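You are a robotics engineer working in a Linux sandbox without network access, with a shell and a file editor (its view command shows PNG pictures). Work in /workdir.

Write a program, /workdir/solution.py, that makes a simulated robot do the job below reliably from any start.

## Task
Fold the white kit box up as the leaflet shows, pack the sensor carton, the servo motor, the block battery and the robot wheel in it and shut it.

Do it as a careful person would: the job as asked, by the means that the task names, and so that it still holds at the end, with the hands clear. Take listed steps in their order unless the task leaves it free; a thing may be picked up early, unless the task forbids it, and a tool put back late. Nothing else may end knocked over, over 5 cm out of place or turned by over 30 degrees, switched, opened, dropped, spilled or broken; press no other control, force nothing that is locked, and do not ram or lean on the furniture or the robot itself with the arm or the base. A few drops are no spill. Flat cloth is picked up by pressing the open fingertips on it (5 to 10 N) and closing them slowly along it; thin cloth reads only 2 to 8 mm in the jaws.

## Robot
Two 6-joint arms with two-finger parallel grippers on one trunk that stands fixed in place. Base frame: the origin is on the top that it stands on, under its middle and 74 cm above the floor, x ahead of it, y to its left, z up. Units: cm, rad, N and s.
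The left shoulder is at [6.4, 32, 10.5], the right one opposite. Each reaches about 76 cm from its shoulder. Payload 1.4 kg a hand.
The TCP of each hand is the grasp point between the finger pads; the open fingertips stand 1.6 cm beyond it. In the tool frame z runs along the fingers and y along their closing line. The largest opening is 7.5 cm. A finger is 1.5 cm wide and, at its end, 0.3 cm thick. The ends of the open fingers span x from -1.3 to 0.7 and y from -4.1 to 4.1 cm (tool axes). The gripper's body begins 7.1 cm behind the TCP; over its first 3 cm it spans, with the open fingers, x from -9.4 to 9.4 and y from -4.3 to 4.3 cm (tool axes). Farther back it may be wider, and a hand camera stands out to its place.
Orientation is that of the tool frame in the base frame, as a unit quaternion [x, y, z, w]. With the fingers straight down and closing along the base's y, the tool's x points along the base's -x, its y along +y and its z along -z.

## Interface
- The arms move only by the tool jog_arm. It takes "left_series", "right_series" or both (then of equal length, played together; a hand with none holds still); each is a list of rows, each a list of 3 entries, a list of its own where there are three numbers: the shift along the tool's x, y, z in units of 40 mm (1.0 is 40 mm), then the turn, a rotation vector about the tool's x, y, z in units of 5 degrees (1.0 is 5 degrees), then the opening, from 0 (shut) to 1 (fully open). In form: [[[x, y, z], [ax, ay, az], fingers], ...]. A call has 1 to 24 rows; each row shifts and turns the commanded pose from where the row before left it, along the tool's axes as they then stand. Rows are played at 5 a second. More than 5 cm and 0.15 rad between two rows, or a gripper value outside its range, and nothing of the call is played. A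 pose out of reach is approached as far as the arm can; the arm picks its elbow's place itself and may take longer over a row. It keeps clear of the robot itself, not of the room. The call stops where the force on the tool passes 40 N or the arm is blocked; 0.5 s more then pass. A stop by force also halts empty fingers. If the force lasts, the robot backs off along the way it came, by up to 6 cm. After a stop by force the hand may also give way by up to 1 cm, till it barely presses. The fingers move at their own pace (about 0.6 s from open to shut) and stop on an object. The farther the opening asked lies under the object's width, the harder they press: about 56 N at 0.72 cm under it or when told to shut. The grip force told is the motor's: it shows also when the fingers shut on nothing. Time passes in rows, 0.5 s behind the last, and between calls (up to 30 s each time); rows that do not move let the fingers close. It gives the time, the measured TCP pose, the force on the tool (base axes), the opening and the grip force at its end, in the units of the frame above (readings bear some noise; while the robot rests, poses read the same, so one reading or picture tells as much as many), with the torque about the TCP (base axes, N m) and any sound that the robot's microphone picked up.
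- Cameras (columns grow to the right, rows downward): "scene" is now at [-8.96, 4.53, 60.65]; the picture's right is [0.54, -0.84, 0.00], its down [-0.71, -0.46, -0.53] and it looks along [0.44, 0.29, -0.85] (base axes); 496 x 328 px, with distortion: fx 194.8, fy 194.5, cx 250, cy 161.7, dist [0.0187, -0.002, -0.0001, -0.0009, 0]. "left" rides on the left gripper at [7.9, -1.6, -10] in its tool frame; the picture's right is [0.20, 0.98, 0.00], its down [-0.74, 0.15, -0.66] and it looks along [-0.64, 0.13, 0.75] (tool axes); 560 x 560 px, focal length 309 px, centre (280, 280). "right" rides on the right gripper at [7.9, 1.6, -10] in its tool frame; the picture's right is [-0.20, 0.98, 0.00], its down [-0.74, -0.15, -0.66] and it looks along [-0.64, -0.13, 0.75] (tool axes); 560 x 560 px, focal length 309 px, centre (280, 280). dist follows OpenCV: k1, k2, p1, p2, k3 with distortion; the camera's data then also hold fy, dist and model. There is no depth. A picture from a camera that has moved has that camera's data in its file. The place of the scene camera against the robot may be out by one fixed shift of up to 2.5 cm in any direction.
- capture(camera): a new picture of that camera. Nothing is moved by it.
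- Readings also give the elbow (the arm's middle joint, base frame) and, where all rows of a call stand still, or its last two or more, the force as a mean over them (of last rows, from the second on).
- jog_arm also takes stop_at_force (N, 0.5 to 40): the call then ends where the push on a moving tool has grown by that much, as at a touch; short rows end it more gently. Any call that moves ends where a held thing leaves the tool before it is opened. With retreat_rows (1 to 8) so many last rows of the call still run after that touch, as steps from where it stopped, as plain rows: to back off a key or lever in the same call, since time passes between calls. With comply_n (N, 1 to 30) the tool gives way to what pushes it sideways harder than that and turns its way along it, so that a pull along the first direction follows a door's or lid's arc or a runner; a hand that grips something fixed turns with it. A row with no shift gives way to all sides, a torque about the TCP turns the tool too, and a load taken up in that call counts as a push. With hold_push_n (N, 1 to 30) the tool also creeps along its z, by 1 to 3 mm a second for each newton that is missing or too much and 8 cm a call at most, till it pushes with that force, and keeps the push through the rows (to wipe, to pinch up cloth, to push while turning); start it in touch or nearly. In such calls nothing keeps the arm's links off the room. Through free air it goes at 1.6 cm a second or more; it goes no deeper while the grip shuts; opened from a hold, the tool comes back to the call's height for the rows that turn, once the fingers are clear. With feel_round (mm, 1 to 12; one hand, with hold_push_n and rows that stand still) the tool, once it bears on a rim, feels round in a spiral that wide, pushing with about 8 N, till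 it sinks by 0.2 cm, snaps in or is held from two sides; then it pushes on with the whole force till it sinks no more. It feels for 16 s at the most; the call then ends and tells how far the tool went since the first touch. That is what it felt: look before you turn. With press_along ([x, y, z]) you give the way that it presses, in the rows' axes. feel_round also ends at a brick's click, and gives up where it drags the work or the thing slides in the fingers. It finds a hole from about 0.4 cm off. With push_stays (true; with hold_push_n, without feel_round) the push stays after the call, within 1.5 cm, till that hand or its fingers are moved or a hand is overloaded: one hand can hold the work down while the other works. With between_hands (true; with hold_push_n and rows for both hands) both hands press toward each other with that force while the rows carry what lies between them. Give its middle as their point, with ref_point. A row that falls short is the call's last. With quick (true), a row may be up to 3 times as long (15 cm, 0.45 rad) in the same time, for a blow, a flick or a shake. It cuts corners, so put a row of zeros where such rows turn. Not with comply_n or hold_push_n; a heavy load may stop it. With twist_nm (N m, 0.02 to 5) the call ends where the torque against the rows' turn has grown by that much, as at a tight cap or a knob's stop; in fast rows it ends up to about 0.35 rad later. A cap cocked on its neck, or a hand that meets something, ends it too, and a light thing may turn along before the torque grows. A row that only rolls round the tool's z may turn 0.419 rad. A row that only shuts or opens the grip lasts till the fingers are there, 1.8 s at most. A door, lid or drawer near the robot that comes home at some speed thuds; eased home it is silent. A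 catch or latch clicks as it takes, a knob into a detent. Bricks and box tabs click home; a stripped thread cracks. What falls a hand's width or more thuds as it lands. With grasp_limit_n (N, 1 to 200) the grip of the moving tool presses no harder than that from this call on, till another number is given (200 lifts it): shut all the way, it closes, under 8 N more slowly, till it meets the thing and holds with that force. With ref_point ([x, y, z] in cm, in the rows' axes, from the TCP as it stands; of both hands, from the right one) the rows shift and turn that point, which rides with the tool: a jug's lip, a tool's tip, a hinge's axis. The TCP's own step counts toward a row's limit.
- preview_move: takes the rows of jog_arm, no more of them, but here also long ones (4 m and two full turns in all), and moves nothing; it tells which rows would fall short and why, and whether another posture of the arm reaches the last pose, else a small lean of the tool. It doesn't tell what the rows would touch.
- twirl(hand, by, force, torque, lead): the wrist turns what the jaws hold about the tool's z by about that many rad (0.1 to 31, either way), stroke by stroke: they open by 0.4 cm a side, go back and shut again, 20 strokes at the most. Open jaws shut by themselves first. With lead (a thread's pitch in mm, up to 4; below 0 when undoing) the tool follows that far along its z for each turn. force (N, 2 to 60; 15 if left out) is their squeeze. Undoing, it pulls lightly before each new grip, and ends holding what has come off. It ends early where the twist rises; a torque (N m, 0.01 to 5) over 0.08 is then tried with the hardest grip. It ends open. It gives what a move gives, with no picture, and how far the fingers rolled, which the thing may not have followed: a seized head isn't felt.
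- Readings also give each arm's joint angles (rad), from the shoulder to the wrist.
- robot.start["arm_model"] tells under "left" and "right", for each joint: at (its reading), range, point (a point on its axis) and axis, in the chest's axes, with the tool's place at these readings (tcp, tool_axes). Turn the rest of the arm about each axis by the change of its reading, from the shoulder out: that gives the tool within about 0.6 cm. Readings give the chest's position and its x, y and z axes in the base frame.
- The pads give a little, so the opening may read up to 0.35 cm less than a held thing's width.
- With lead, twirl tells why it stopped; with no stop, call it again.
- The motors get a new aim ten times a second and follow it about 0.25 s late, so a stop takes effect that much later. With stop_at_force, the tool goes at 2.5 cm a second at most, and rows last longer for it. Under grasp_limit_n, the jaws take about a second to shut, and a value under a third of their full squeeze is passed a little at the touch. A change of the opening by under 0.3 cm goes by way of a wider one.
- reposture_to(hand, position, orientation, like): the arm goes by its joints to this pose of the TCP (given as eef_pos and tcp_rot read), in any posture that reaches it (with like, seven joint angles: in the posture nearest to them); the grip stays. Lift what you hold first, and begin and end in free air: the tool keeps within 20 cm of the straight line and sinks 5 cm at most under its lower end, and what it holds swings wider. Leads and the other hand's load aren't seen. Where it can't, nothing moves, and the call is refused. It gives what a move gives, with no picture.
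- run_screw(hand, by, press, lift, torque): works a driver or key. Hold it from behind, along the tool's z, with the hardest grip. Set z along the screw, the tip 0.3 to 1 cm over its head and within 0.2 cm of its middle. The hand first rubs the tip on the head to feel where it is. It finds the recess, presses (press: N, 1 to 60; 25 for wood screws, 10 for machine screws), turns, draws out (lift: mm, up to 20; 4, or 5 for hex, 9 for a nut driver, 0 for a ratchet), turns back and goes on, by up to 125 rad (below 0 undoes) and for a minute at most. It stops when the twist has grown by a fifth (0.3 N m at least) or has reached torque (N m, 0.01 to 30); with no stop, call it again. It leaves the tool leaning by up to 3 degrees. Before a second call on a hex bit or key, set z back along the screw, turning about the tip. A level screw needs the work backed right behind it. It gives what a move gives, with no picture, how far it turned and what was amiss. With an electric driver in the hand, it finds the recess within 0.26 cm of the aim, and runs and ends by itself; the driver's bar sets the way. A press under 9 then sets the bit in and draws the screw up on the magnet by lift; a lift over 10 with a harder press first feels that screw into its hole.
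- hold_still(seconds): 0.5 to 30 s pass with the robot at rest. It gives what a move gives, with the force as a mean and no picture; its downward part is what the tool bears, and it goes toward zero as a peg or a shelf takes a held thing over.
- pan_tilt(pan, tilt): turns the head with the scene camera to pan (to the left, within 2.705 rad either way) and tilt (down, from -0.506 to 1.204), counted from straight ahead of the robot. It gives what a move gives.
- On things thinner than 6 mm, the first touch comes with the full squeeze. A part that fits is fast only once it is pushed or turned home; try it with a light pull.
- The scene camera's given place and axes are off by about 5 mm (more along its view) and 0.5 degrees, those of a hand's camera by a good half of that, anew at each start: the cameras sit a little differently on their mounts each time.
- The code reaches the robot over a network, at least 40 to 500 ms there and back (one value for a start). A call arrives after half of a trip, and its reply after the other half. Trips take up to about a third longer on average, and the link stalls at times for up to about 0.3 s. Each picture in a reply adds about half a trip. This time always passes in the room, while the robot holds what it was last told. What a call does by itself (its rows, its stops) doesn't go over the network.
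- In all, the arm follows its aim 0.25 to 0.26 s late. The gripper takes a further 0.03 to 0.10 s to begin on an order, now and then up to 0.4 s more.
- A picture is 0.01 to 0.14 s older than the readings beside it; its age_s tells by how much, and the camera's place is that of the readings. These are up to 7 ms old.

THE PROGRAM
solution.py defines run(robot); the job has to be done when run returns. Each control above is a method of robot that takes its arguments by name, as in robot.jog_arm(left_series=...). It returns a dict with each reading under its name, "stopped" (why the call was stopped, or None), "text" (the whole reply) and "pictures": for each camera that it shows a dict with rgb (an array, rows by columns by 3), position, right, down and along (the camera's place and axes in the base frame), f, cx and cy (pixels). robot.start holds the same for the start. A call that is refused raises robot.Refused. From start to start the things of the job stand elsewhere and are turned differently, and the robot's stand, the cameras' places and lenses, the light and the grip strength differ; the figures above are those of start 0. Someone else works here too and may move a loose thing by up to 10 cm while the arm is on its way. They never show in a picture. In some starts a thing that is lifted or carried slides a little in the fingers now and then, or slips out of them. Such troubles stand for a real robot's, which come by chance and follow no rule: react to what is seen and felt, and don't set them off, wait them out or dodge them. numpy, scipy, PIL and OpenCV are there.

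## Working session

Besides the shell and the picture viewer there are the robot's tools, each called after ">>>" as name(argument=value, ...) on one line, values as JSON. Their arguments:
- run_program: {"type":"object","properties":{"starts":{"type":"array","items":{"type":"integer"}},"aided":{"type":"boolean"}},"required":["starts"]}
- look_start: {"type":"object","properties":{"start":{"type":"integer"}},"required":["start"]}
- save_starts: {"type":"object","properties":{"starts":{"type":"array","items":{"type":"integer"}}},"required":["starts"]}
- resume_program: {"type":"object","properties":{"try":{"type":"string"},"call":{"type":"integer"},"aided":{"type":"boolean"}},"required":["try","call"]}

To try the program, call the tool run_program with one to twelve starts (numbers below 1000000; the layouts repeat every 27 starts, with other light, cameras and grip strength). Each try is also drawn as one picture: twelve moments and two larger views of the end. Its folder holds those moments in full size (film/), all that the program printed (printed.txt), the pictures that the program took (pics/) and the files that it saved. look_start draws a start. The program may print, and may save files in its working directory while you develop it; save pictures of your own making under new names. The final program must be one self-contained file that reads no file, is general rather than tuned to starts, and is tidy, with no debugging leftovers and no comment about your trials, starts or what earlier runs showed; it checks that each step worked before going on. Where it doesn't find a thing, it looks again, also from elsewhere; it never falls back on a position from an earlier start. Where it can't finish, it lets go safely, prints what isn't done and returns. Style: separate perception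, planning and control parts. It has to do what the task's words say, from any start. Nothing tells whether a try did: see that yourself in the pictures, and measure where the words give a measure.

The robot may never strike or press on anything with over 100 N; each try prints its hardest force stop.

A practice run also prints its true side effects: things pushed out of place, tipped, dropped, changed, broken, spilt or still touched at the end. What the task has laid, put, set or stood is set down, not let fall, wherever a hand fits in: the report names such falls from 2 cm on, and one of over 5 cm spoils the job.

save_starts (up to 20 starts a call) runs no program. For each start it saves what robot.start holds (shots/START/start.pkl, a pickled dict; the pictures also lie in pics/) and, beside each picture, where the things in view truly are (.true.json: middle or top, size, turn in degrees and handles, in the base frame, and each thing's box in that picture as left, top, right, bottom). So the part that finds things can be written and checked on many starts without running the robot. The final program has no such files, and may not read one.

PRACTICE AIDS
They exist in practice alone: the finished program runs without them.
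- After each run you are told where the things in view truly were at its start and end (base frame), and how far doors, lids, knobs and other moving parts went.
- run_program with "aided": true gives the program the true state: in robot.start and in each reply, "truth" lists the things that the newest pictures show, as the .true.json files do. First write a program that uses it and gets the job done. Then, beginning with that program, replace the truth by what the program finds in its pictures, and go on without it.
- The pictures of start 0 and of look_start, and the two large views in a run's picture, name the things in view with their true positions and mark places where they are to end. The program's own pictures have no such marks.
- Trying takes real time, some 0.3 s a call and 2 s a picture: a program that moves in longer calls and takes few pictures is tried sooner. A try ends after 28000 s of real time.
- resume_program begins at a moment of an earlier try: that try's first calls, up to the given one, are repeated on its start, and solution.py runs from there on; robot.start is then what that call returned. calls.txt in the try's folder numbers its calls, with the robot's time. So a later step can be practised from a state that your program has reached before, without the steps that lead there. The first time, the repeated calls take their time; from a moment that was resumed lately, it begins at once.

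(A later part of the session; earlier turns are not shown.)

```bash
cd /workdir && sed -n 1,300p src/c_shapes.py
```

```text
# ------------------------------------------------------------------------------------------------------
# The hands' paths for each fold, in the box frame. A path is a list of legs, each a list of stops: the
# first leg leads from a hover to just short of the card, the last one away from it.
# ------------------------------------------------------------------------------------------------------

CREASE = 1.7  # N cm that each cm of a crease resists with, once it is bent by ELASTIC degrees
ELASTIC = 14


def hanging(blades, lean=(0, 0, 0)):
    """Tool axes with the fingers down and their blades toward `blades`; the wrist then leans by `lean` degrees."""
    return from_rotvec(np.radians(skew(Z) @ lean)) @ frame(-Z, skew(Z) @ blades)


def leans(along, across, out):
    """Leans of the wrist along the direction `out` and across it."""
    return [a * out + b * np.cross(Z, out) for a in along for b in across]


def flank(axes, direction, opening, finger):
    """The line along a finger, or along both shut fingers, that leads in this direction.

    Gives its end at the tip, in the tool frame, and its slope toward the tip, in the box frame.
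    """
    points = []
    for z, back, thick in FINGER_SECTIONS[:2]:
        half = np.array([(FINGER_FRONT - back) / 2, thick / (1 + abs(finger)), 0])
        rim = half * (direction @ axes)
        middle = np.array([FINGER_FRONT - half[0], finger * (opening + thick) / 2, z])
        points.append(middle + half * rim / np.hypot(np.linalg.norm(rim), 0.1 * half[0]))
    slope = points[0] - points[1]
    return points[0], axes @ slope / slope[2]


def push_on(name, angles, rim, inward, bite, axes, force=0.0, gap=0.0, opening=0.0, finger=0):
    """A finger on the outside of a panel, `bite` past the place `rim` on its edge (as the blank lies flat)."""
    R, t = placement(name, angles)
    outside = -R[:, 2]
    point, slope = flank(axes, -outside, opening, finger)
    off_face = max(slope @ outside, 0)
    away = unit(outside - slope * off_face / (slope @ slope))
    depth = slope if off_face > 0 else R @ inward + R @ np.cross(inward, Z) * (slope @ R @ np.cross(inward, Z))
    place = R @ [*rim, 0] + t + bite * depth + gap * away
    place[2] = max(place[2], np.clip(0.36 * (R @ [*rim, 0] + t)[2], 0.25, 0.6))
    return Stop(place, axes, opening, point, -force * away)


def tip_on(name, angles, spot, axes, force=0.0, gap=0.0, opening=0.0, finger=0):
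    """A fingertip on the outside of a panel, at this spot (as the blank lies flat)."""
    R, t = placement(name, angles)
    return Stop(R @ [*spot, -gap] + t, axes, opening, flank(axes, R[:, 2], opening, finger)[0], force * R[:, 2])


def pinch_on(name, angles, spot, axes, opening=0.0):
    """The fingertips on both faces of a panel, at this spot (as the blank lies flat)."""
    R, t = placement(name, angles)
    return Stop(R @ [*spot, CARD / 2] + t, axes, opening)


def from_above(stop, height):
    return stop.but(place=stop.place * [1, 1, 0] + max(height, stop.place[2] + 1.5) * Z, force=np.zeros(3))


HOLD_SPOTS = {'bottom': ((-4, 0, 2, 4), (-5, 0, 5)), 'front wall': ((9,), (-4, 0, 4)), 'back wall': ((-9,), (-4, 0, 4)),
              'lid': ((-13.5, -17.5, -21), (-4.5, 0, 4.5))}


@functools.cache
def hold_options(name):
    """Where a hand can press the box down by this panel: places, tool axes, points of the tool, and costs.

    A flat panel is pressed with the fingertips, the top of a standing wall with the sloping backs of the fingers.
    """
    if name in WALLS:
        out, point = name[1] * Y, np.array([-1.2, 0, 0.95])
        spots = [(u, name[1] * HALF_WIDTH, WALL + CARD / 2) for u in (1.5, 3, 4.2)]
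        axes = [turn(Y, np.radians(sway)) @ hanging(turn(Z, np.radians(yaw)) @ out, lean * turn(Z, np.radians(yaw)) @ out)
                for lean in (32, 43) for sway in (-20, 0, 20) for yaw in (-40, -20, 0, 20, 40)]
        costs = [1.5 * abs(a[2, 1]) + 0.8 * abs(a[0, 2]) + abs(a[2, 2] + 0.73) for a in axes]
    elif name == 'wall top':
        spots, point = [(HALF_LENGTH - 0.55, v, WALL + 0.5) for v in (-6.2, -5, -3.5, 3.5, 5, 6.2)], np.array([-1.2, 0, 0.95])
        ways = [(level(yaw + half), sway) for half in (0, 180) for yaw in (-60, -45, -25, 0, 25, 45, 60) for sway in (-25, 0, 25)]
        axes = [turn(way, np.radians(sway)) @ hanging(way, (45 if way[0] < 0 else 39) * way) for way, sway in ways]
        costs = [abs(sway) / 60 + 1 - abs(way[0]) for way, sway in ways]
    else:
        spots, point = list(itertools.product(*HOLD_SPOTS[name], [CARD])), fingertip(0, 0)
        tilts = [0 * X] + [size * level(way) for size in (15, 30, 42) for way in range(0, 360, 30)]
        axes = [hanging(level(yaw), lean) for lean in tilts for yaw in range(0, 360, 45)]
        costs = [0.8 * (1 + a[2, 2]) for a in axes]
    return np.repeat(spots, len(axes), 0), np.tile(axes, (len(spots), 1, 1)), np.tile(point, (len(spots) * len(axes), 1)), np.tile(costs, len(spots))


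def hovers(places):
    """The shifts from places where the box is held down to the stops before them, the farthest first."""
    outward = np.sign(places[..., 1:2]) * Y
    if places[..., 2].max() < 1:
        return [0 * outward + 5.7 * Z, 0 * outward + 0.7 * Z]
    if abs(places[..., 1]).min() > HALF_WIDTH - 0.1:
        return [2.5 * outward + 4.5 * Z, 2.5 * outward + 1.1 * Z, 0 * outward + 0.9 * Z]
    return [4 * outward + 3.2 * Z, 0 * outward + 3.2 * Z, 0 * outward + Z]


def way_into(hold):
    """The stops from a hover to a hold."""
    light = hold.but(force=np.zeros(3))
    return [light.shifted(by) for by in hovers(hold.place)] + [light, hold]


class Task:
    """One piece of work on the box: the options for the working hand, each with a cost, and the path of each.

    `outcome` has the angles that hinges are expected to be left at, with their spreads.
    """

    hold_on, hold_force, options, backed, least_worth, touching, hands = (), 20, (), (), -0.6, BLADE_BALLS, HANDS
    hold_clears, slack, dwell, sequel, retry_cost, crosswise = tuple(PANELS), 0.0, 0, None, 0.1, False

    def __init__(self, angles, name):
        self.name, self.outcome = name, {}
        self.angles = self.still = dict(angles)
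        self.states, self.near, self.facing = [self.angles], np.zeros(3), np.zeros(3)

    def legs(self, *option):
        raise NotImplementedError

    @property
    def after(self):
        return {**self.angles, **{name: angle for name, (angle, _) in self.outcome.items()}}

    def paths(self):
        return [(cost, option, [stop for leg in self.legs(*option) for stop in leg[:-1:3] + leg[-1:]]) for cost, option in self.options]


# Panels with a free edge: a place on the crease, the way out from it, and how far the edge lies.
LEAVES = {'inner wall': ((11.7, 0), X, 4.7), 'flap': ((-23.63, 0), -X, 3.85)}
LEAVES.update({('side', s): ((0, 8.15 * s), s * Y, 4.69) for s in (1, -1)})
LEAVES.update({('wing', s): ((-18.9, 7.72 * s), s * Y, 3.82) for s in (1, -1)})


def free_to_bend(angles, name):
    """Whether no later fold stands in the way of bending a panel far over."""
    return all(angles[ear, name[1]] < 40 for ear in ('front ear', 'back ear')) if name in WALLS else angles['back wall'] + angles['lid'] < 9


class EdgeLift(Task):
    """One finger pins the card short of a crease while the other lifts the edge beyond it by friction.

    The squeeze that lifts is bounded by the friction of the pinning finger, which therefore presses hard.
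    """

    FIRST_PRESS, PUSH, SPAN = 18, 5, 6.9
    EFFORTS = (25, 20, 0.012), (27, 22, 0.03), (26, 17, 0.012), (28, 25, 0.03)  # press, squeeze and dip of the outer finger, try after try
    press, squeeze, dip = EFFORTS[0]
    touching, least_worth, retry_cost = 0, 0, 0.3

    @staticmethod
    def due(angles, name, tries):
        return sum(angles[hinge] for hinge in FRONT_PARTS) < 9 if name == 'inner wall' else angles[name] < 11 and free_to_bend(angles, name)

    def __init__(self, angles, name):
        super().__init__(angles, name)
        crease, self.out, self.length = LEAVES[name]
        self.hinges = ('wall top', name) if name == 'inner wall' else (name,)
        self.start, self.end = max(sum(angles[hinge] for hinge in self.hinges), 0), 43 if name in WALLS else 53
        self.outcome = {hinge: (0.4 * self.end / len(self.hinges), 9) for hinge in self.hinges}
        self.inset = self.SPAN - self.length
        self.anchor = self.near = np.array([*crease, CARD]) - self.inset * self.out
        self.backed, self.still = [self.anchor + self.SPAN * self.out], {**angles, **{hinge: 0 for hinge in self.hinges}}
        free = 3.5 if name in WALLS or name == 'flap' else 1.6
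        self.options = [(abs(sway) / 12 + abs(along) / 30, (finger, sway, along))
                        for finger in (1, -1) for sway in (0, -5, 5, -10, 10) for along in (0, -free, free)]

    def edge(self, angle):
        a = np.radians(angle)
        return np.array([self.inset + self.length * np.cos(a), self.length * np.sin(a)]) + CARD / 2 * np.array([np.sin(a), -1 - np.cos(a)])

    def legs(self, finger, sway, along):
        def stop(tilt, opening, press=0.0, share=0.0, shut=False):
            axes = turn(self.out, np.radians(sway)) @ frame(self.out * np.sin(tilt) - Z * np.cos(tilt), self.out * finger)
            between_tips = finger * opening * share * Y
            return Stop(self.anchor + along * np.cross(Z, self.out) + axes @ between_tips, axes, spans[-1] - 1.2 if shut else min(opening, FULL_OPENING),
                        fingertip(-finger, opening) + between_tips, -press * Z - self.PUSH * shut * self.out)

        flat = np.arctan2(-CARD, self.edge(self.start)[0])
        bite = self.edge(self.start) @ [-np.sin(flat), np.cos(flat)]
        edges = [self.edge(angle) for angle in np.arange(self.start, self.end + 1, 3)]
        tilts = [np.arctan2(e[1], e[0]) - np.arcsin(bite / np.linalg.norm(e)) for e in edges]
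        spans = [e @ [np.cos(tilt), np.sin(tilt)] for e, tilt in zip(edges, tilts)]
        ready, seated, free = stop(flat, FULL_OPENING), flat - self.dip, stop(tilts[-1], FULL_OPENING)
        pinned = stop(seated, FULL_OPENING, self.FIRST_PRESS, 0.15)
        gripping = [stop(seated, spans[0], press, 0.15, True) for press in np.linspace(self.FIRST_PRESS, self.press, 3)]
        braced = [pinned.but(force=pinned.force - push * self.out) for push in np.arange(1, self.PUSH + 0.1, 0.8)]
        return [[ready.shifted(6 * Z), ready.shifted(0.6 * Z)], through([ready.shifted(0.6 * Z), ready, pinned]) + braced, gripping[:1], gripping[1:],
                [stop(tilt, span, self.press, 0, True) for tilt, span in zip(tilts[1:], spans[1:])],
                [stop(tilts[-1], spans[-1] + more, press) for more, press in ((0.3, 20), (0.7, 15), (1.1, 9), (1.1, 4))] +
                [free.shifted(0.3 * Z), free.shifted(4 * Z)]]


class Overbend(Task):
    """Takes a panel that is off the table far past upright, so that it springs back to about upright."""

    @staticmethod
    def due(angles, name, tries):
        upright = 70 if name in WALLS else (96 if name == 'flap' else 90) - 2 * max(tries - 2, 0)
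        return angles[name] < upright and free_to_bend(angles, name)

    def __init__(self, angles, name):
        super().__init__(angles, name)
        self.end, rest, self.hold_on, self.dwell = (143, 85, ('bottom',), 22) if name in WALLS else (172, 102, ('lid',), 12)
        self.outcome = {name: (rest, 12)}
        crease, self.out, self.length = LEAVES[name]
        self.width = np.ptp(PANELS[name].outline @ np.cross(self.out, Z)[:2])
        self.near, self.rim = np.array([*crease, 0]), crease + self.length * self.out[:2]
        self.states = [{**angles, name: angle} for angle in np.linspace(angles[name], self.end, 5)]
        scoop = np.interp(angles[name], (12, 45), (28, 15))
        self.options = [(abs(out - scoop) / 40 + abs(across) / 80 + (blades % 180 > 0) / 10, (blades, out, across))
                        for blades in range(0, 181, 45) for out in (8, 18, 28) for across in (-30, -15, 0, 15, 30)]

    def legs(self, blades, out, across):
        def at(angle, **how):
            beside, lean = np.cross(self.out, Z), np.interp(angle, (50, 130), (out, min(out, 15)))
            axes = hanging(turn(Z, np.radians(blades)) @ beside, lean * self.out + across * beside)
            return push_on(self.name, {**self.angles, self.name: angle}, self.rim, -self.out, 1.25, axes, **how)

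        start, torque = self.angles[self.name], CREASE * self.width
        levers = (15, 70, 100), (0.6 * self.length, self.length, self.length - 0.9)
        arc = [at(a, force=torque * min(1, 0.25 + (a - start) / max(start, ELASTIC + 0.6 * start)) / np.interp(a, *levers))
               for a in np.linspace(start, self.end, int((self.end - start) / 8) + 2)]
        back = [at(a, force=torque * share / self.length) for a, share in np.linspace((self.end, 0.7), (85, 0), 6)[1:]]
        touch, clear = at(start), at(70, gap=0.8)
        ready = touch.shifted(2.2 * self.out)
        return [[from_above(ready.shifted(self.out), 7), ready], between(ready, touch, 0.8), arc, back + [clear, from_above(clear, 7)]]


class EarFold(Task):
    """A fingertip sweeps an ear round. It pushes low and leans off the card, so that the side hardly tilts."""

    hold_force, end = 14, 162

    @staticmethod
    def due(angles, name, tries):
        return angles[name] < (60 if tries else 68) and angles['front wall' if name in FRONT_EARS else 'back wall'] < 25

    def __init__(self, angles, name):
        super().__init__(angles, name)
        self.mirror, side = np.array([1 if name in FRONT_EARS else -1, name[1], 0]), ('side', name[1])
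        self.outcome = {name: (84, 12), side: (angles[side], 6)}
        self.states = [{**angles, name: angle} for angle in np.linspace(angles[name], self.end, 6)]
        self.hold_on, self.near = ('bottom', 'back wall' if self.mirror[0] > 0 else 'front wall'), 3 * self.mirror
        self.facing = self.mirror * X
        self.options = [(np.linalg.norm(lean) / 50 + abs(blades) / 200, (blades, lean))
                        for blades in (0, 15, -15) for lean in leans((-10, 5, 20), (-15, 0, 15), X)]

    def legs(self, blades, lean):
        def at(angle, **how):
            angles, toward, leaning = {**self.angles, self.name: angle}, level(blades) * self.mirror, lean * self.mirror
            outside = -placement(self.name, angles)[0][:, 2]
            overhang = np.degrees(np.arctan(flank(hanging(toward, leaning), -outside, 0, 0)[1] @ outside))
            leaning = leaning + max(0, overhang + np.interp(angle, (50, 90, 140), (6, -6, 2))) * unit(outside * [1, 1, 0])
            return tip_on(self.name, angles, (10.8, 8.85) * self.mirror[:2], hanging(toward, leaning), **how)

        start, rest = self.angles[self.name], max(self.end / 2, self.angles[self.name])
        arc = [at(a, force=a / 60) for a in np.linspace(start, self.end, int((self.end - start) / 9) + 2)]
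        ready, clear = at(start, gap=1.3), at(rest - 10, gap=0.6)
        return [[from_above(ready, 7), ready], arc, [at(a) for a in np.linspace(self.end - 10, rest, 7)] + [clear, from_above(clear, 7)]]


class FrontRoll(Task):
    """Rolls front wall, wall top and inner wall up over the ears, and squeezes them into a double wall.

    Once the front wall stands, one finger pushes the inner wall over and down while the other comes to back the front wall.
    An inner wall that has been bent before is too limp to raise the front wall by; then the backing finger raises that.
    """

    hold_on, hold_force, least_worth, crosswise = ('bottom',), 22, -0.7, True
    # The leading fingertip's u and z, the share of the lean that is left, the opening, and the push along u and z.
    OVER_AND_DOWN = ((5.6, 7.5, 1, 4.4, -4, -1.5), (4.8, 7.0, 1, 4.2, -3.5, -4), (4.2, 6.3, 1, 3.7, -2.7, -5.5), (3.8, 5.3, 1, 3.5, -2, -7),
                     (3.7, 4.2, 0.9, 3.8, -1.5, -8), (4.0, 3.1, 0.5, 3.2, -0.5, -7), (4.7, 2.2, 0.1, 2.2, 0, -3))

    @staticmethod
    def due(angles, name, tries):
        return angles['front wall'] < 75 or angles['wall top'] + angles['inner wall'] < 150

    def __init__(self, angles, name):
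        super().__init__(angles, name)
        self.outcome = dict.fromkeys(FRONT_PARTS, (90, 3))
        self.still, self.limp = {**angles, **dict.fromkeys(FRONT_PARTS, 0)}, angles['wall top'] + angles['inner wall'] > 50
        self.states, self.near = [self.raised(wall) for wall in np.linspace(angles['front wall'], 90, 5)], np.array([-4, 0, 0])
        self.options = [(abs(v) / 3 + (across / 35) ** 2 + cost, (blades, v, out, across)) for blades in (1, -1) for v in (-2, 0, 2)
                        for out, cost in (((40, 0), (33, 0.3)) if self.limp else ((28, 0), (20, 0.2))) for across in (-30, -15, 0, 15, 30)]

    def sequel(self, hand, option):
        return FrontLatch(self.angles, hand, *option[:2], option[3])

    def raised(self, wall):
        give = min((wall - self.angles['front wall']) / 2, 8 * (not self.limp))
        return {**self.angles, 'front wall': wall, **{name: self.angles[name] + give for name in FRONT_PARTS[1:]}}
```

```bash
cd /workdir && sed -n 301,560p src/c_shapes.py; cat src/d_control.py
```

```text
    def legs(self, blades, v, out, across):
        def axes(share):
            return hanging(blades * Y, share * out * X + across * Y)

        def at(wall, **how):
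            if self.limp:
                rim = np.interp(self.angles['wall top'] + self.angles['inner wall'], (65, 100), (11.9, 10.9))
                return push_on('front wall', self.raised(wall), (rim, v), -X, 0.85, axes(1), opening=FULL_OPENING, finger=-finger, **how)
            return push_on('inner wall', self.raised(wall), (16.4, v), -X, np.interp(wall, (10, 50), (1.3, 2)), axes(1),
                           opening=np.interp(wall, (20, 60), (0, 4.4)), finger=finger, **how)

        finger, start, end = -int(np.sign(axes(1)[0, 1])), self.angles['front wall'], 90 if self.limp else 84
        up = [at(wall, force=np.interp(wall - start, (0, 8, 70), (1.5, 4, 3)) + self.limp * (wall - start) / 10)
              for wall in np.linspace(start, end, int(abs(end - start) / 5) + 2)]
        over = [Stop((u, v, z), axes(share), opening, fingertip(finger, opening), (along, 0, down))
                for u, z, share, opening, along, down in self.OVER_AND_DOWN if self.limp or u < max(up[-1].place[0], 4.75)]
        if self.limp:
            up += [up[-1].but(opening=opening, point=up[-1].point + finger * (FULL_OPENING - opening) / 2 * Y) for opening in np.linspace(7, 3.8, 9)]
            over = [stop.but(force=stop.force - 5 * X) for stop in over[3:]]
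        ready = at(start, gap=2.2)
        return [[from_above(ready, 7 + 2 * self.limp), ready], [at(start, gap=1.1)] + up + through(up[-1:] + over, 0.6),
                [FrontLatch.pinch(blades, v, across)] * 3]


class FrontLatch(Task):
    """One hand keeps the double wall together while the other presses its top down, till the tabs catch."""

    hold_on, hold_force, hold_clears = ('wall top',), 26, WALLS + BACK_EARS

    def __init__(self, angles, hand, blades, v, across):
        super().__init__({**angles, **dict.fromkeys(FRONT_PARTS, 90)}, 'wall top')
        self.still, self.near, self.hands, self.key = {}, HALF_LENGTH * X, (hand,), (hand, blades, v)
        self.options = [(abs(lean - across) / 80, (blades, v, lean)) for lean in (-40, -30, -15, 0, 15, 30, 40)]

    @staticmethod
    def pinch(blades, v, across):
        return Stop([HALF_LENGTH - 0.36, v, 2.2], hanging(blades * Y, across * Y), 0.0)

    def legs(self, *option):
        return [[self.pinch(*option)]]


class LidLift(Task):
    """Takes a standing wing between the fingers and lifts the lid by it, so far that it stays off the table.

    Where the hand turns less than the lid does, the wing pivots between the pads.
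    """

    hold_on, hold_force = ('bottom',), 22
    options = [((first - last) / 70, (s, first, last)) for s in (1, -1) for first in (-40, -25, -10, 5) for last in {first, -40, -55} if last <= first]

    @staticmethod
    def due(angles, name, tries):
        return angles['back wall'] < 11

    def __init__(self, angles, name):
        super().__init__(angles, name)
        self.near, self.outcome = np.array([-3, 0, 0]), {'back wall': (20, 8), 'lid': (1, 5)}
        self.states = [{**angles, 'back wall': wall, 'lid': lid} for wall, lid in np.linspace((angles['back wall'], angles['lid']), (48, 7), 11)]

    def legs(self, s, first, last):
        stops, bend = [], {('wing', s): np.clip(self.angles['wing', s], 90, 105)}
        for angles, lean in zip(self.states, np.radians(np.linspace(first, last, len(self.states)))):
            wing = placement(('wing', s), {**angles, **bend})[0]
            axes = frame(wing @ [-np.sin(lean), -s * np.cos(lean), 0], -s * wing[:, 2])
            lift = placement('lid', angles)[0][:, 2] * min(len(stops), 2.5)
            stops.append(pinch_on(('wing', s), {**angles, **bend}, (-18.5, 9.2 * s), axes).but(force=lift))
        ready, rest = stops[0].but(opening=3.0), stops[4].but(force=np.zeros(3))
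        free = rest.but(opening=3.0)
        return [[from_above(ready, 7), ready], stops[:1] * 2, stops, stops[-2:4:-1] + [rest, free, free, free.backed(5)]]


class LidSwing(Task):
    """A finger behind the lid brings the back wall upright and swings the lid on, till both have turned by `end`.

    It pushes upward as much as it can: a level push would bend the lid's crease before that of the back wall.
    """

    HELD_TILL, BITES = 143, ((20, 85, 105, 125, 143, 180), (2.2, 5, 5, 2.4, 3, 2.5))
    hold_on, dwell, crosswise = ('bottom',), 6, True
    options = [(abs(v) / 10 + abs(across) / 60 + abs(out - 42) / 50 + (blades % 180 > 0) / 5, (blades, v, out, across))
               for blades in range(0, 181, 45) for v in (-4, 0, 4) for out in (30, 42) for across in (-35, -18, 0, 18, 35)]

    @staticmethod
    def due(angles, name, tries):
        return angles['back wall'] < 33

    def __init__(self, angles, name, end=106):
        super().__init__(angles, name)
        self.outcome = {'back wall': (45, 10), 'lid': (3, 8)}
        self.start, self.end, self.near = angles['back wall'] + angles['lid'], end, np.array([-2, 0, 0])
        self.states = [self.swung(total) for total in np.linspace(self.start, min(end, self.HELD_TILL), 8)]
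        self.still = self.angles if self.start < 60 else {**angles, 'back wall': 0, 'lid': 0}

    def swung(self, total):
        wall = min(total - self.angles['lid'] - min((total - self.start) / 2, 8), 90)
        return {**self.angles, 'back wall': wall, 'lid': total - wall}

    def at(self, total, option, **how):
        blades, v, out, across = option
        axes = hanging(turn(Z, np.radians(blades)) @ Y, -np.interp(total, (70, 130), (out, 20)) * X + across * Y)
        return push_on('lid', self.swung(total), (-23.63, v), X, np.interp(total, *self.BITES), axes, **how)

    def arc(self, start, end, option, **how):
        return [self.at(total, option, **how) for total in np.linspace(start, end, int(abs(end - start) / 4) + 2)]

    def approach(self, option):
        ready = self.at(self.start, option, gap=1.3)
        clear = ready.backed(np.interp(self.start, (50, 90), (4, 1)))
        return [from_above(clear, 7), clear, ready]

    def legs(self, *option):
        clear = self.at(45, option, gap=1.5)
        return [self.approach(option), self.arc(self.start, self.end, option, force=2),
                self.arc(self.end, 45, option)[1::2] + [clear, clear.backed(5)]]


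class LidShut(LidSwing):
    """Swings the lid home. The holding hand has to make way for the wings; from then on the push is plumb, so that the box does not skid."""

    hold_clears, least_worth = LID_PARTS, -0.9

    @staticmethod
    def due(angles, name, tries):
        return angles['back wall'] + angles['lid'] < 174

    def __init__(self, angles, name):
        super().__init__(angles, name, 180)
        self.outcome, self.alone_from = {'back wall': (90, 3), 'lid': (88, 8)}, max(self.start, self.HELD_TILL)
        self.hold_on = WALLS if self.start < self.HELD_TILL else ()

    def at(self, total, option, **how):
        stop, plumb = super().at(total, option, **how), np.interp(total, (120, 138), (0, 1))
        return stop.but(force=(1 - plumb) * stop.force - plumb * 1.5 * np.linalg.norm(stop.force) * Z)

    def legs(self, *option):
        shut = self.at(180, option, force=7)
        return [self.approach(option), self.arc(self.start, self.alone_from, option, force=2.2),
                self.arc(self.alone_from, 178, option, force=2.2)[1:], [self.at(180, option, force=4.5), shut, shut],
                [self.at(180, option), from_above(shut, 9)]]


class Slide(Task):
    """Takes a wall between the fingers and slides the box through these poses, given in its own present frame."""

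    def __init__(self, angles, poses, walls=(*WALLS, 'front wall')):
        super().__init__(angles, 'box')
        self.poses, self.still = poses, {}
        walls = [name for name in walls if angles[name] > 60]
        self.options = [(abs(lean) / 40 + 1.2 * (name == 'front wall'), (name, blades, lean))
                        for name in walls for blades in (1, -1) for lean in (-30, -15, 0, 15, 30)]

    def legs(self, name, blades, lean):
        along, middle = (Y, (HALF_LENGTH - 0.35) * X) if name == 'front wall' else (X, name[1] * (HALF_WIDTH + 0.1) * Y)
        grip = Stop(middle + 2.4 * Z - blades * along, hanging(blades * along, lean * along), 0.0)
        lift = -0.1 if name == 'front wall' else 0.2  # a pull on the front wall would draw its tabs
        way = [grip.seen_from(np.array([u, v, lift]), turn(Z, yaw)) for u, v, yaw in self.poses]
        ready, down = grip.but(opening=4.0), way[-1].shifted(-max(lift, 0) * Z)
        free = down.but(opening=3.5)
        return [[from_above(ready, 7), ready], [grip, grip], through([grip] + way, 1.5, 0.08) + [down], [free, free, from_above(free, 7)]]


class Square(Slide):
    """Sets a side upright by shutting the fingers on it."""

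    @staticmethod
    def due(angles, name, tries):
        return abs(angles[name] - 90) > (13 + 2 * tries if tries else 5) and angles['front wall'] < 65

    def __init__(self, angles, name):
        super().__init__({**angles, name: 90}, np.zeros((1, 3)), [name])
        self.name, self.outcome = name, {name: (87, 4)}


class Part:
    """A part to pack, as last seen: the middle of its underside and its axes, length first, in the base frame."""

    def __init__(self, name, place, yaw):
        self.name, self.place, self.axes = name, np.array(place, float), turn(Z, yaw)
        self.size, self.slot = (np.array(values) for values in PARTS[name])
        self.round = self.size[0] == self.size[1]

    def seen_at(self, place, yaw):
        """The same part at a new place, and by how much it has turned; a half turn makes no difference."""
        before = np.arctan2(self.axes[1, 0], self.axes[0, 0])
        turned = 0 if self.round else (yaw - before + np.pi / 2) % np.pi - np.pi / 2
        return Part(self.name, place, before + turned), abs(turned)

    def packed(self, origin, heading):
        """Whether it lies in the box, clear of where the wings and the flap go."""
        rim = self.place + 2.4 * np.array([level(a) for a in range(0, 360, 30)]) if self.round else self.corners()
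        u, v, _ = ((rim - origin) @ heading).T
        return -6.6 < u.min() and u.max() < 5.2 and abs(v).max() < 7.3

    def across(self, yaw):
        return self.size[0] if yaw % 180 else self.size[1]

    def grip(self, yaw, lean):
        """The stop that takes it, in its own frame, with the fingers still open."""
        return Stop(0.45 * Z, hanging(level(yaw), lean * level(yaw)), min(self.across(yaw) + 2.4, FULL_OPENING))

    def corners(self):
        return self.place + block(self.size) @ self.axes.T


class Pack(Task):
    """Sets a part down at its place in the box, with its length across the box."""

    HEIGHT, touching, least_worth, slack = 7.6, 0, -0.6, 0.6

    def __init__(self, angles, part, hand, grips):
        super().__init__(angles, part.name)
        self.part, self.hands = part, (hand,)
        turns = range(0, 360, 30) if part.round else (90, 270)
        self.options = [(cost + 0.3 * abs(level(yaw + by)[1]), (yaw, lean, by)) for cost, (yaw, lean) in grips for by in turns]

    def legs(self, yaw, lean, by):
        grip = self.part.grip(yaw, lean)
        free = grip.seen_from(np.array([*self.part.slot, CARD]), turn(Z, np.radians(by))).but(opening=self.part.across(yaw) + 0.7)
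        down = free.but(opening=free.opening - 1.9)
        return [[from_above(down, self.HEIGHT), down.shifted(1.2 * Z)], through([down.shifted(1.2 * Z), down, down.but(force=-3 * Z)], 0.4),
                [down, free, free, free, from_above(free, self.HEIGHT)]]


# The folds before packing, stage by stage. The panels of one stage may be taken in any order.
STAGES = ((WALLS, (EdgeLift, Overbend)), (('inner wall',), (EdgeLift,)), (FRONT_EARS + BACK_EARS, (EarFold,)), (WALLS, (Square,)),
          (('front wall',), (FrontRoll,)), (LID_EDGES, (EdgeLift, Overbend)), (('back wall',), (LidLift, LidSwing)))


LAST_STAGE = ('lid',), (LidShut,)


def agenda(angles, stages, first, tries):
    """The tasks that are left of these stages, beginning with the panel `first`."""
    for names, kinds in stages:
        for name, kind in itertools.product(sorted(names, key=lambda name: name != first), kinds):
            if kind.due(angles, name, tries[kinds, name]):
                task = kind(angles, name)
                angles = task.after
                yield task


# ======================================================================================================
# Control
# ======================================================================================================

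class Blocked(Exception):
    pass


class Arms:
    """Drives both arms to true poses, making up for the give and the friction of their joints."""

    def __init__(self, robot, estimate):
        self.robot, self.estimate, self.reading, self.clicks = robot, estimate, robot.start, 0
        self.aim, self.carrying = {hand: self.joints(hand) for hand in HANDS}, {}
        self.goal, self.trail = dict(self.aim), {hand: [q] for hand, q in self.aim.items()}
        self.lead = {hand: np.zeros(6) for hand in HANDS}
        self.opening = {hand: min(self.width(hand), FULL_OPENING) for hand in HANDS}

    def read_pose(self, hand):
        return np.array(self.reading[hand + '_eef_pos']), Rotation.from_quat(self.reading[hand + '_tcp_rot']).as_matrix()

    def joints(self, hand):
        return inverse(hand, *self.read_pose(hand))[0]

    def width(self, hand):
        return float(self.reading[hand + '_gripper_width'])

    def pose(self, hand):
        return self.estimate.true_pose(hand, self.joints(hand))

    def push(self, hand, at):
        """The force that the hand exerts at a place, give or take the joints' friction."""
        J = jacobian(hand, self.joints(hand), at)[:3] / 100
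        weights = 1 / (JOINT_LAG * JOINT_STIFFNESS)
        torques = (self.aim[hand] - self.joints(hand)) * JOINT_STIFFNESS
        return np.linalg.lstsq(J.T * weights[:, None], torques * weights, rcond=None)[0]

    def lag_and_give(self, hand, stop):
        """How far the hand is short of a stop, and how far the stop's force deflects it."""
        (p, R), J = self.pose(hand), jacobian(hand, self.joints(hand), stop.place)[:3]
        return stop.place - p - R @ stop.point, J @ (J.T @ stop.force / 100 / JOINT_STIFFNESS)

    def aims_for(self, hand, stops):
        aims = []
        for stop in stops:
            q = within_limits(hand, self.estimate.joints_for(hand, stop.tcp, stop.axes))
            self.lead[hand] = np.clip(self.lead[hand] + 3 * (q - self.goal[hand]), -JOINT_LAG, JOINT_LAG)
            self.goal[hand] = q
            self.trail[hand].append(q)
            load = jacobian(hand, q, stop.place)[:3].T @ stop.force / 100
            aims.append((q + self.lead[hand] + load / JOINT_STIFFNESS, stop.opening))
        return aims

    def follow(self, paths, grip_limit=None):
        """Plays a path of stops, five a second, for one hand or for both together."""
        self.play({hand: self.aims_for(hand, stops) for hand, stops in paths.items()}, grip_limit)

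    def travel(self, hand, waypoints, opening):
        """Goes through free air by way of these joint angles."""
        self.lead[hand] = np.clip(3 * (waypoints[-1] - ([self.goal[hand]] + waypoints)[-2]), -JOINT_LAG, JOINT_LAG)
        self.goal[hand], self.trail[hand] = waypoints[-1], [self.goal[hand], *waypoints]
        self.play({hand: [(q, opening) for q in waypoints[:-1] + [waypoints[-1] + self.lead[hand]]]})

    def retrace(self, hand):
        """Goes back along the way that the arm has come since it was last in free air."""
        trail = self.trail[hand]
        way = trail[np.linalg.norm(np.array(trail) - self.joints(hand), axis=1).argmin()::-1]
        self.travel(hand, way[:-2] + way[-2:][:1], self.opening[hand])

    def settle(self, hand, tolerance=0.12):
        """Works off what the joints' friction has left between the hand and its last stop."""
        for _ in range(3):
            error = self.goal[hand] - self.joints(hand)
            each = jacobian(hand, self.goal[hand], forward(hand, self.goal[hand])[0])[:3] * error
            if np.linalg.norm(each.sum(1)) < tolerance:
                return
            pulling = self.aim[hand] - self.joints(hand)
            lead = np.where(pulling * error > 0, np.clip(pulling, -1.5 * JOINT_LAG, 1.5 * JOINT_LAG), 0)
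            lead = np.sign(error) * np.maximum(abs(lead), JOINT_LAG)
            self.lead[hand] = np.where(np.linalg.norm(each, axis=0) > tolerance / 3, lead, self.aim[hand] - self.goal[hand])
            self.play({hand: [(self.goal[hand] + self.lead[hand], self.opening[hand])]})

    def rows_for(self, hand, aims):
        poses = [forward(hand, q) for q in [self.aim[hand]] + [q for q, _ in aims]]
        return [[((b - a) @ R / 4).tolist(), (to_rotvec(R.T @ S) / np.radians(5)).tolist(), float(np.clip(opening / FULL_OPENING, 0, 1))]
                for (a, R), (b, S), (_, opening) in zip(poses, poses[1:], aims)]

    def play(self, aims, grip_limit=None):
        count = max(map(len, aims.values()))
        last, fine = dict(self.aim), {hand: [] for hand in aims}
        for i in range(count):
            step = {hand: path[min(i, len(path) - 1)] for hand, path in aims.items()}
            step = {hand: (within_limits(hand, q), opening) for hand, (q, opening) in step.items()}
            n = max(rows_needed(hand, last[hand], q) for hand, (q, _) in step.items())
            for hand, (q, opening) in step.items():
                fine[hand] += [(last[hand] + (q - last[hand]) * (k + 1) / n, opening) for k in range(n)]
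                last[hand] = q
        for i in range(0, max(map(len, fine.values())), 24):
            part = {hand: path[i:i + 24] for hand, path in fine.items()}
            options = {hand + '_series': self.rows_for(hand, path) for hand, path in part.items()}
            if grip_limit is not None:
                options['grasp_limit_n'] = grip_limit
            try:
                self.reading = self.robot.jog_arm(**options)
            except self.robot.Refused as refusal:
                self.goal.update({hand: self.joints(hand) for hand in part})
                raise Blocked(str(refusal)) from refusal
            self.clicks += str(self.reading.get('heard')).count('click')
            for hand, path in part.items():
                self.aim[hand], self.opening[hand] = path[-1]
            stopped, held = self.reading['stopped'], {hand: [(self.aim[hand], self.opening[hand])] for hand in HANDS}
            short = [hand for hand in part if any(key.startswith(hand) and 'out of reach' in key for key in self.reading)]
            for hand in HANDS if stopped else short:
                self.aim[hand] = self.joints(hand)
            slipped = re.search(r'row (\d+).*left the tool', stopped or '')
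            if slipped and not self.carrying:
                return self.play({**held, **{hand: path[i + int(slipped[1]) - 1:] for hand, path in fine.items()}})
            if slipped:
                self.carrying.clear()
            if stopped or short:
                self.goal.update({hand: self.aim[hand] for hand in (HANDS if stopped else short)})
                raise Blocked(stopped or f'the {short[0]} hand does not reach there')

    def wait(self, seconds):
        self.reading = self.robot.hold_still(seconds=seconds)
        self.clicks += str(self.reading.get('heard')).count('click')


def rows_needed(hand, a, b):
    for n in itertools.count(1):
        p, R = forward(hand, np.linspace(a, b, n + 1))
        cosines = (np.einsum('nij,nij->n', R[1:], R[:-1]) - 1) / 2
        if np.linalg.norm(np.diff(p, axis=0), axis=1).max() < 4.5 and cosines.min() > np.cos(0.145):
            return n
```

```bash
cd /workdir && sed -n 1,340p src/e_job.py
```

```text
# ======================================================================================================
# The job
# ======================================================================================================

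class Failed(Exception):
    pass


class Changed(Exception):
    """A look has shown that things are not as a plan took them to be."""


class Job:
    MOST_TIME = 4000

    def __init__(self, robot):
        self.robot, self.estimate = robot, Estimate()
        self.arms, self.room = Arms(robot, self.estimate), Room(self.estimate)
        self.planner = Planner(self.estimate, self.room)
        self.holding, self.parts, self.packed, self.tray = {}, {}, set(), None
        self.lifts, self.tries = collections.Counter(), collections.Counter()
        self.task = self.choice = None

    @property
    def angles(self):
        return self.estimate.angles

    def note(self, tag, hand=None):
        pass

    # --- looking with the head ---

    def head_views(self, pans, tilt=1.0):
        views = []
        for pan in np.clip(pans, -2.7, 2.7):
            self.robot.pan_tilt(pan=float(pan), tilt=tilt)
            views.append(View(self.robot.capture(camera='scene')['pictures']['scene']))
            hide_robot(views[-1], [self.balls(hand) for hand in HANDS])
        return views

    def views_of(self, place, offsets=(-0.5, 0.5)):
        return self.head_views(np.arctan2(place[1], place[0] + 16) + np.array(offsets))

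    def scan_room(self):
        """Finds the table, the walls, the blank, the leaflet and the tray; where one does not show, again with the arms drawn in."""
        views = self.head_views(np.linspace(2.4, -2.4, 7))
        edges = table_edges(views)
        self.room.furnish(edges, [beyond(edge, edges, views) for edge in edges])
        for tilt in (1.1, 0.9, None):
            (box, box_shows), (tray, tray_shows) = find_box(views, self.angles, edges), find_tray(views, edges)
            self.estimate.place_box(box, 1.0, 0.03)
            self.place_tray(tray)
            for view in views:
                view.hide(set_at(np.vstack([panel.outline for panel in PANELS.values()]) @ np.eye(2, 3), box))
            leaflet, leaflet_shows = find_leaflet(views, edges)
            if leaflet_shows > 0.3:
                self.room.solids['leaflet'] = Solid(leaflet + unit(leaflet - leaflet.mean(0)))
            self.note('room %s box %s %.2f tray %s %.2f leaflet %s %.2f' % (edges[:, 2].round(), box * [1, 1, 57.3], box_shows, tray[:2], tray_shows, leaflet.mean(0)[:2], leaflet_shows))
            if box_shows > 0.5 and tray_shows > 0.4:
                return
            if tilt:
                self.park_both()
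                views = self.head_views(np.linspace(-2, 2, 6), tilt)
        raise Failed('the flat box or the tray is nowhere to be seen')

    def place_tray(self, pose):
        self.tray, self.room.solids['tray'] = pose, Solid(set_at(block(TRAY_SIZE + [1, 1, 1.2]), pose))

    def check_tray(self, views):
        pose, shows = find_tray(views, self.room.table_edges, self.tray)
        if shows > 0.5:
            self.place_tray(pose)

    def refind_box(self):
        """Seeks the box with the head camera; where it does not show clearly, again with the arms drawn in."""
        for least in (0.6, 0.3):
            pose, shows = find_box(self.views_of(self.estimate.origin), self.angles, self.room.table_edges, self.estimate.x[36:])
            self.note('refind %s %.2f' % (pose * [1, 1, 57.3], shows))
            if shows > least:
                self.planner.forgive()
                return self.estimate.place_box(pose, 1.0, 0.05)
            self.park_both()

    # --- looking with the hands ---

    def balls(self, hand):
        return arm_balls(hand, self.arms.joints(hand), self.arms.width(hand))

    def hand_view(self, hand):
        view, (p, R) = View(self.robot.capture(camera=hand)['pictures'][hand]), self.arms.pose(hand)
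        view.stated = copy.copy(view)
        self.estimate.correct(view, hand, self.arms.joints(hand))
        hide_own_hand(view, p, R, self.arms.width(hand))
        hide_robot(view, [self.balls(OTHER[hand])])
        if hand in self.arms.carrying:
            view.hide(p + block((5.5, self.arms.width(hand), 2.4)) @ R.T)
        return view

    def look(self, hand):
        """Fits the box in a new picture: True if it matches, False if not, None if too little of it is in view."""
        self.view, q = self.hand_view(hand), self.arms.joints(hand)
        seen = self.estimate.fit_box(self.view, hand, q)
        if seen is False:
            self.estimate.box_may_have_moved(1.8, 0.1)
            seen = self.estimate.fit_box(self.view, hand, q)
        return seen

    def confirm(self, hand, hinges=()):
        """Makes sure, just before a hand goes to the card, that the box and these hinges are as planned."""
        pose, angle = self.estimate.x[36:].copy(), sum(self.angles[name] for name in hinges)
        if self.look(hand) is False:
            raise Changed('the box is not where it was')
        if Moves.apart(pose, self.estimate.x[36:]) > 2.5 or abs(sum(self.angles[name] for name in hinges) - angle) > 9:
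            raise Changed('the box has moved')

    def survey(self, hand, hinges=()):
        """Looks at the box from where its place and these hinges show best, and from elsewhere till they are sure."""
        sure = {name: 7.5 if name == 'inner wall' else 4 for name in hinges if name != 'wall top'}
        matches = 0
        for tried in range(5):
            if tried == 3 and OTHER[hand] not in self.arms.carrying:
                self.park_both()
                hand = OTHER[hand]
            q = self.planner.viewpoint(hand, hinges, self.arms.goal[hand], self.balls(OTHER[hand]), tried > 0)
            if q is not None:
                with contextlib.suppress(Blocked):
                    self.go_to(hand, q, 0.0)
            seen = self.look(hand)
            matches += bool(seen)
            if seen and (matches > 1 or all(self.estimate.angle_spread[name] < limit for name, limit in sure.items())):
                return
            if not seen and tried and not matches:
                self.refind_box()
        if not matches:
            raise Failed('the box does not show as it should')

    def calibrate(self, hand):
        """Learns an arm's errors from views of the flat box, and its camera's seat from where the open fingers show."""
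        greys = []
        for q in self.planner.calibration_postures(hand, self.balls(OTHER[hand])):
            with contextlib.suppress(Blocked):
                self.go_to(hand, q, FULL_OPENING)
                if self.look(hand) is False:
                    self.refind_box()
                    self.go_to(hand, q, FULL_OPENING)
                    self.look(hand)
                greys.append(self.view.rgb.mean(2))
                stated = self.view.stated, *self.arms.read_pose(hand)
        error = camera_seat_error(np.percentile(greys, 70, axis=0).astype(np.float32), *stated) if greys else None
        if error is not None:
            self.estimate.camera_seat[hand] = error
        self.park(hand)

    def overlook(self, place, elsewhere=False):
        """A view from above of this place with the nearer hand's camera, or with the other's; None if neither gets there."""
        for hand in sorted(HANDS, key=lambda hand: -SIDE[hand] * place[1]):
            self.park(OTHER[hand])
            q = self.planner.overlook(hand, place * [1, 1, 0], self.arms.goal[hand], self.balls(OTHER[hand]), elsewhere)
            if q is not None:
                with contextlib.suppress(Blocked):
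                    self.go_to(hand, q, 0.0)
                    if np.linalg.norm((place - self.estimate.origin)[:2]) < 10:
                        self.look(hand)
                    return self.hand_view(hand)
        return None

    def see_part(self, view, name):
        """The place and the yaw of a part in a hand's view, or None."""
        near = spot_part([view], name, self.room.table_edges)
        if near is not None:
            place, yaw, overlap = fit_part(view, name, near)
            self.note('see %s %s %.0f %.2f' % (name, place[:2], np.degrees(yaw), overlap))
            if overlap > 0.5 and (abs(view.project(place + block((5, 5, 2))) / view.size - 0.5) < 0.5).all():
                return place, yaw
        return None

    def find_parts(self, names, places):
        """Looks for these parts at these places, then all over the table, and then at these places from elsewhere."""
        def look_at(place, elsewhere=False):
            view = self.overlook(place, elsewhere) if place is not None and missing else None
            for name in list(missing) if view else ():
                if found := self.see_part(view, name):
                    self.parts[name] = Part(name, *found)
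                    missing.remove(name)

        missing = list(names)
        for place in places:
            look_at(place)
        if missing:
            self.park_both()
            views = self.head_views((-1.6, -0.8, 0, 0.8, 1.6))
            self.check_tray(views)
            for name in list(missing):
                look_at(spot_part(views, name, self.room.table_edges))
        for place in places * 2:
            look_at(place, True)
        return missing

    # --- moving ---

    def on_box(self, stops):
        return [stop.seen_from(self.estimate.origin, self.estimate.heading) for stop in stops]

    def here(self, hand):
        p, R = self.estimate.true_pose(hand, self.arms.goal[hand])
        heading = self.estimate.heading
        return Stop((p - self.estimate.origin) @ heading, heading.T @ R, self.arms.opening[hand], np.zeros(3))

    def follow(self, hand, stops, grip_limit=None):
        self.arms.follow({hand: self.on_box(stops)}, grip_limit)

    def glide(self, hand, stops, step=1.5):
        self.follow(hand, through([self.here(hand)] + stops, step))

    def steer(self, hand, stops):
        """Pushes card along an arc of stops. The aim stays just ahead of the hand, and the force grows till the card gives."""
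        places, offset, share, at = np.array([stop.place for stop in stops]), np.zeros(3), 1.0, 0
        ahead = unit(np.gradient(places, axis=0))
        for _ in stops:
            part = stops[at + 1:at + 3]
            self.follow(hand, [stop.but(place=stop.place + offset, force=share * stop.force) for stop in part])
            lag, give = (vector @ self.estimate.heading for vector in self.arms.lag_and_give(hand, *self.on_box(part[-1:])))
            errors = places - (part[-1].place - lag)
            at = np.linalg.norm(errors[max(at - 2, 0):at + 6], axis=1).argmin() + max(at - 2, 0)
            self.note('steer %d/%d %.1f %s' % (at, len(stops), share, offset.round(1)), hand)
            if at > len(stops) - 3:
                break
            share = np.clip(share + lag @ ahead[at] / (abs(give @ ahead[at]) + 1), 0.4, 2.2)
            offset = np.clip(0.9 * offset + 0.7 * (errors[at] - ahead[at] * (errors[at] @ ahead[at])), -1.5, 1.5)
        self.follow(hand, [stops[-1].but(place=stops[-1].place + offset, force=9 * unit(stops[-1].force))] * 2)

    def go_to(self, hand, q, opening):
        self.let_go(hand)
        width, margin = max(opening, self.arms.width(hand)), 2
        if hand in self.arms.carrying:
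            width, margin, opening = FULL_OPENING, 2.6, self.arms.opening[hand]
        for _ in range(2):
            way = self.room.route(hand, self.arms.goal[hand], q, width, self.balls(OTHER[hand]), margin)
            if way is not None:
                return self.arms.travel(hand, way, opening)
            if OTHER[hand] in self.holding or q is PARKED:
                break
            self.park(OTHER[hand])
        raise Blocked(f'no free way for the {hand} arm')

    def fly(self, hand, stop):
        stop, = self.on_box([stop])
        self.go_to(hand, within_limits(hand, self.estimate.joints_for(hand, stop.tcp, stop.axes)), stop.opening)

    def park(self, hand):
        if np.abs(PARKED - self.arms.goal[hand]).max() > 0.01:
            self.go_to(hand, PARKED, self.arms.opening[hand])

    def park_both(self):
        for hand in sorted(HANDS, key=lambda hand: hand in self.holding):
            with contextlib.suppress(Blocked):
                self.park(hand)
        for hand in HANDS:
            self.park(hand)

    def hold(self, hand, stop):
        now = self.holding.get(hand)
        if now is None or not np.allclose(now.tcp, stop.tcp) or not np.allclose(now.axes, stop.axes):
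            self.let_go(OTHER[hand])
            self.park(OTHER[hand])
            self.planner.bad_holds.append((hand, stop.place))
            self.fly(hand, way_into(stop)[0])
            self.planner.bad_holds.pop()
            self.confirm(hand)
            self.planner.bad_holds.append((hand, stop.place))
            self.glide(hand, way_into(stop)[1:])
            self.planner.bad_holds.pop()
        elif not np.allclose(now.force, stop.force):
            self.follow(hand, between(now, stop))
        self.holding[hand] = stop

    def let_go(self, hand):
        stop = self.holding.pop(hand, None)
        if stop is not None:
            self.follow(hand, through(way_into(stop)[::-1], 2))

    def withdraw(self):
        """Gets both hands off the card after a move has gone wrong."""
        for hand in sorted(HANDS, key=lambda hand: hand in self.holding):
            self.holding.pop(hand, None)
            for _ in range(3):
                now, width = self.here(hand), self.arms.width(hand)
                free = now.but(opening=min(width + 2.5, FULL_OPENING) if width > 0.15 and hand not in self.arms.carrying else now.opening)
                try:
                    if now.place[2] < 9:
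                        self.follow(hand, [now.but(opening=free.opening)] * 3 + between(free, from_above(free, 9)), 200)
                    break
                except Blocked:
                    with contextlib.suppress(Blocked):
                        self.arms.retrace(hand)
        self.estimate.box_may_have_moved(0.6, 0.04)

    def begin(self, task):
        """Picks a hand and an option for a task, sets the other hand, and brings the first one to the card."""
        worth, choice = self.planner.choose(task)
        if choice is None:
            raise Changed('the hands do not reach it')
        hand, option, hold = choice
        self.choice, self.task = (worth, hand, option), task
        self.planner.distrust(task, hand, option, task.retry_cost)
        if hold is None:
            self.let_go(hand)
            self.park(OTHER[hand])
        else:
            self.hold(OTHER[hand], hold)
        approach, *legs = task.legs(*option)
        self.fly(hand, approach[0])
        self.confirm(hand, [name for name in task.outcome if name not in WALLS or name == task.name])
        self.glide(hand, approach)
        self.arms.settle(hand)
        self.note('ready', hand)
        return hand, legs

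    def end(self, hand, leave, expected):
        self.follow(hand, leave, 200)
        self.estimate.box_may_have_moved(0.3, 0.01)
        for name, (angle, spread) in expected.items():
            self.estimate.expect(name, angle, spread)
        self.survey(hand, expected)
        self.note('left', hand)

    def slide(self, way):
        """Slides the box along a way, or along as much of it as one grip allows."""
        for count in np.unique(np.linspace(len(way), 1, 7).astype(int))[::-1]:
            task = Slide(self.angles, way[:count])
            if self.planner.choose(task)[0] > -0.3:
                break
        hand, (grip, carry, leave) = self.begin(task)
        self.follow(hand, grip, 40)
        self.note('gripped', hand)
        self.follow(hand, carry)
        self.follow(hand, leave, 200)
        self.estimate.x[36:] += self.estimate.heading @ task.poses[-1]
```

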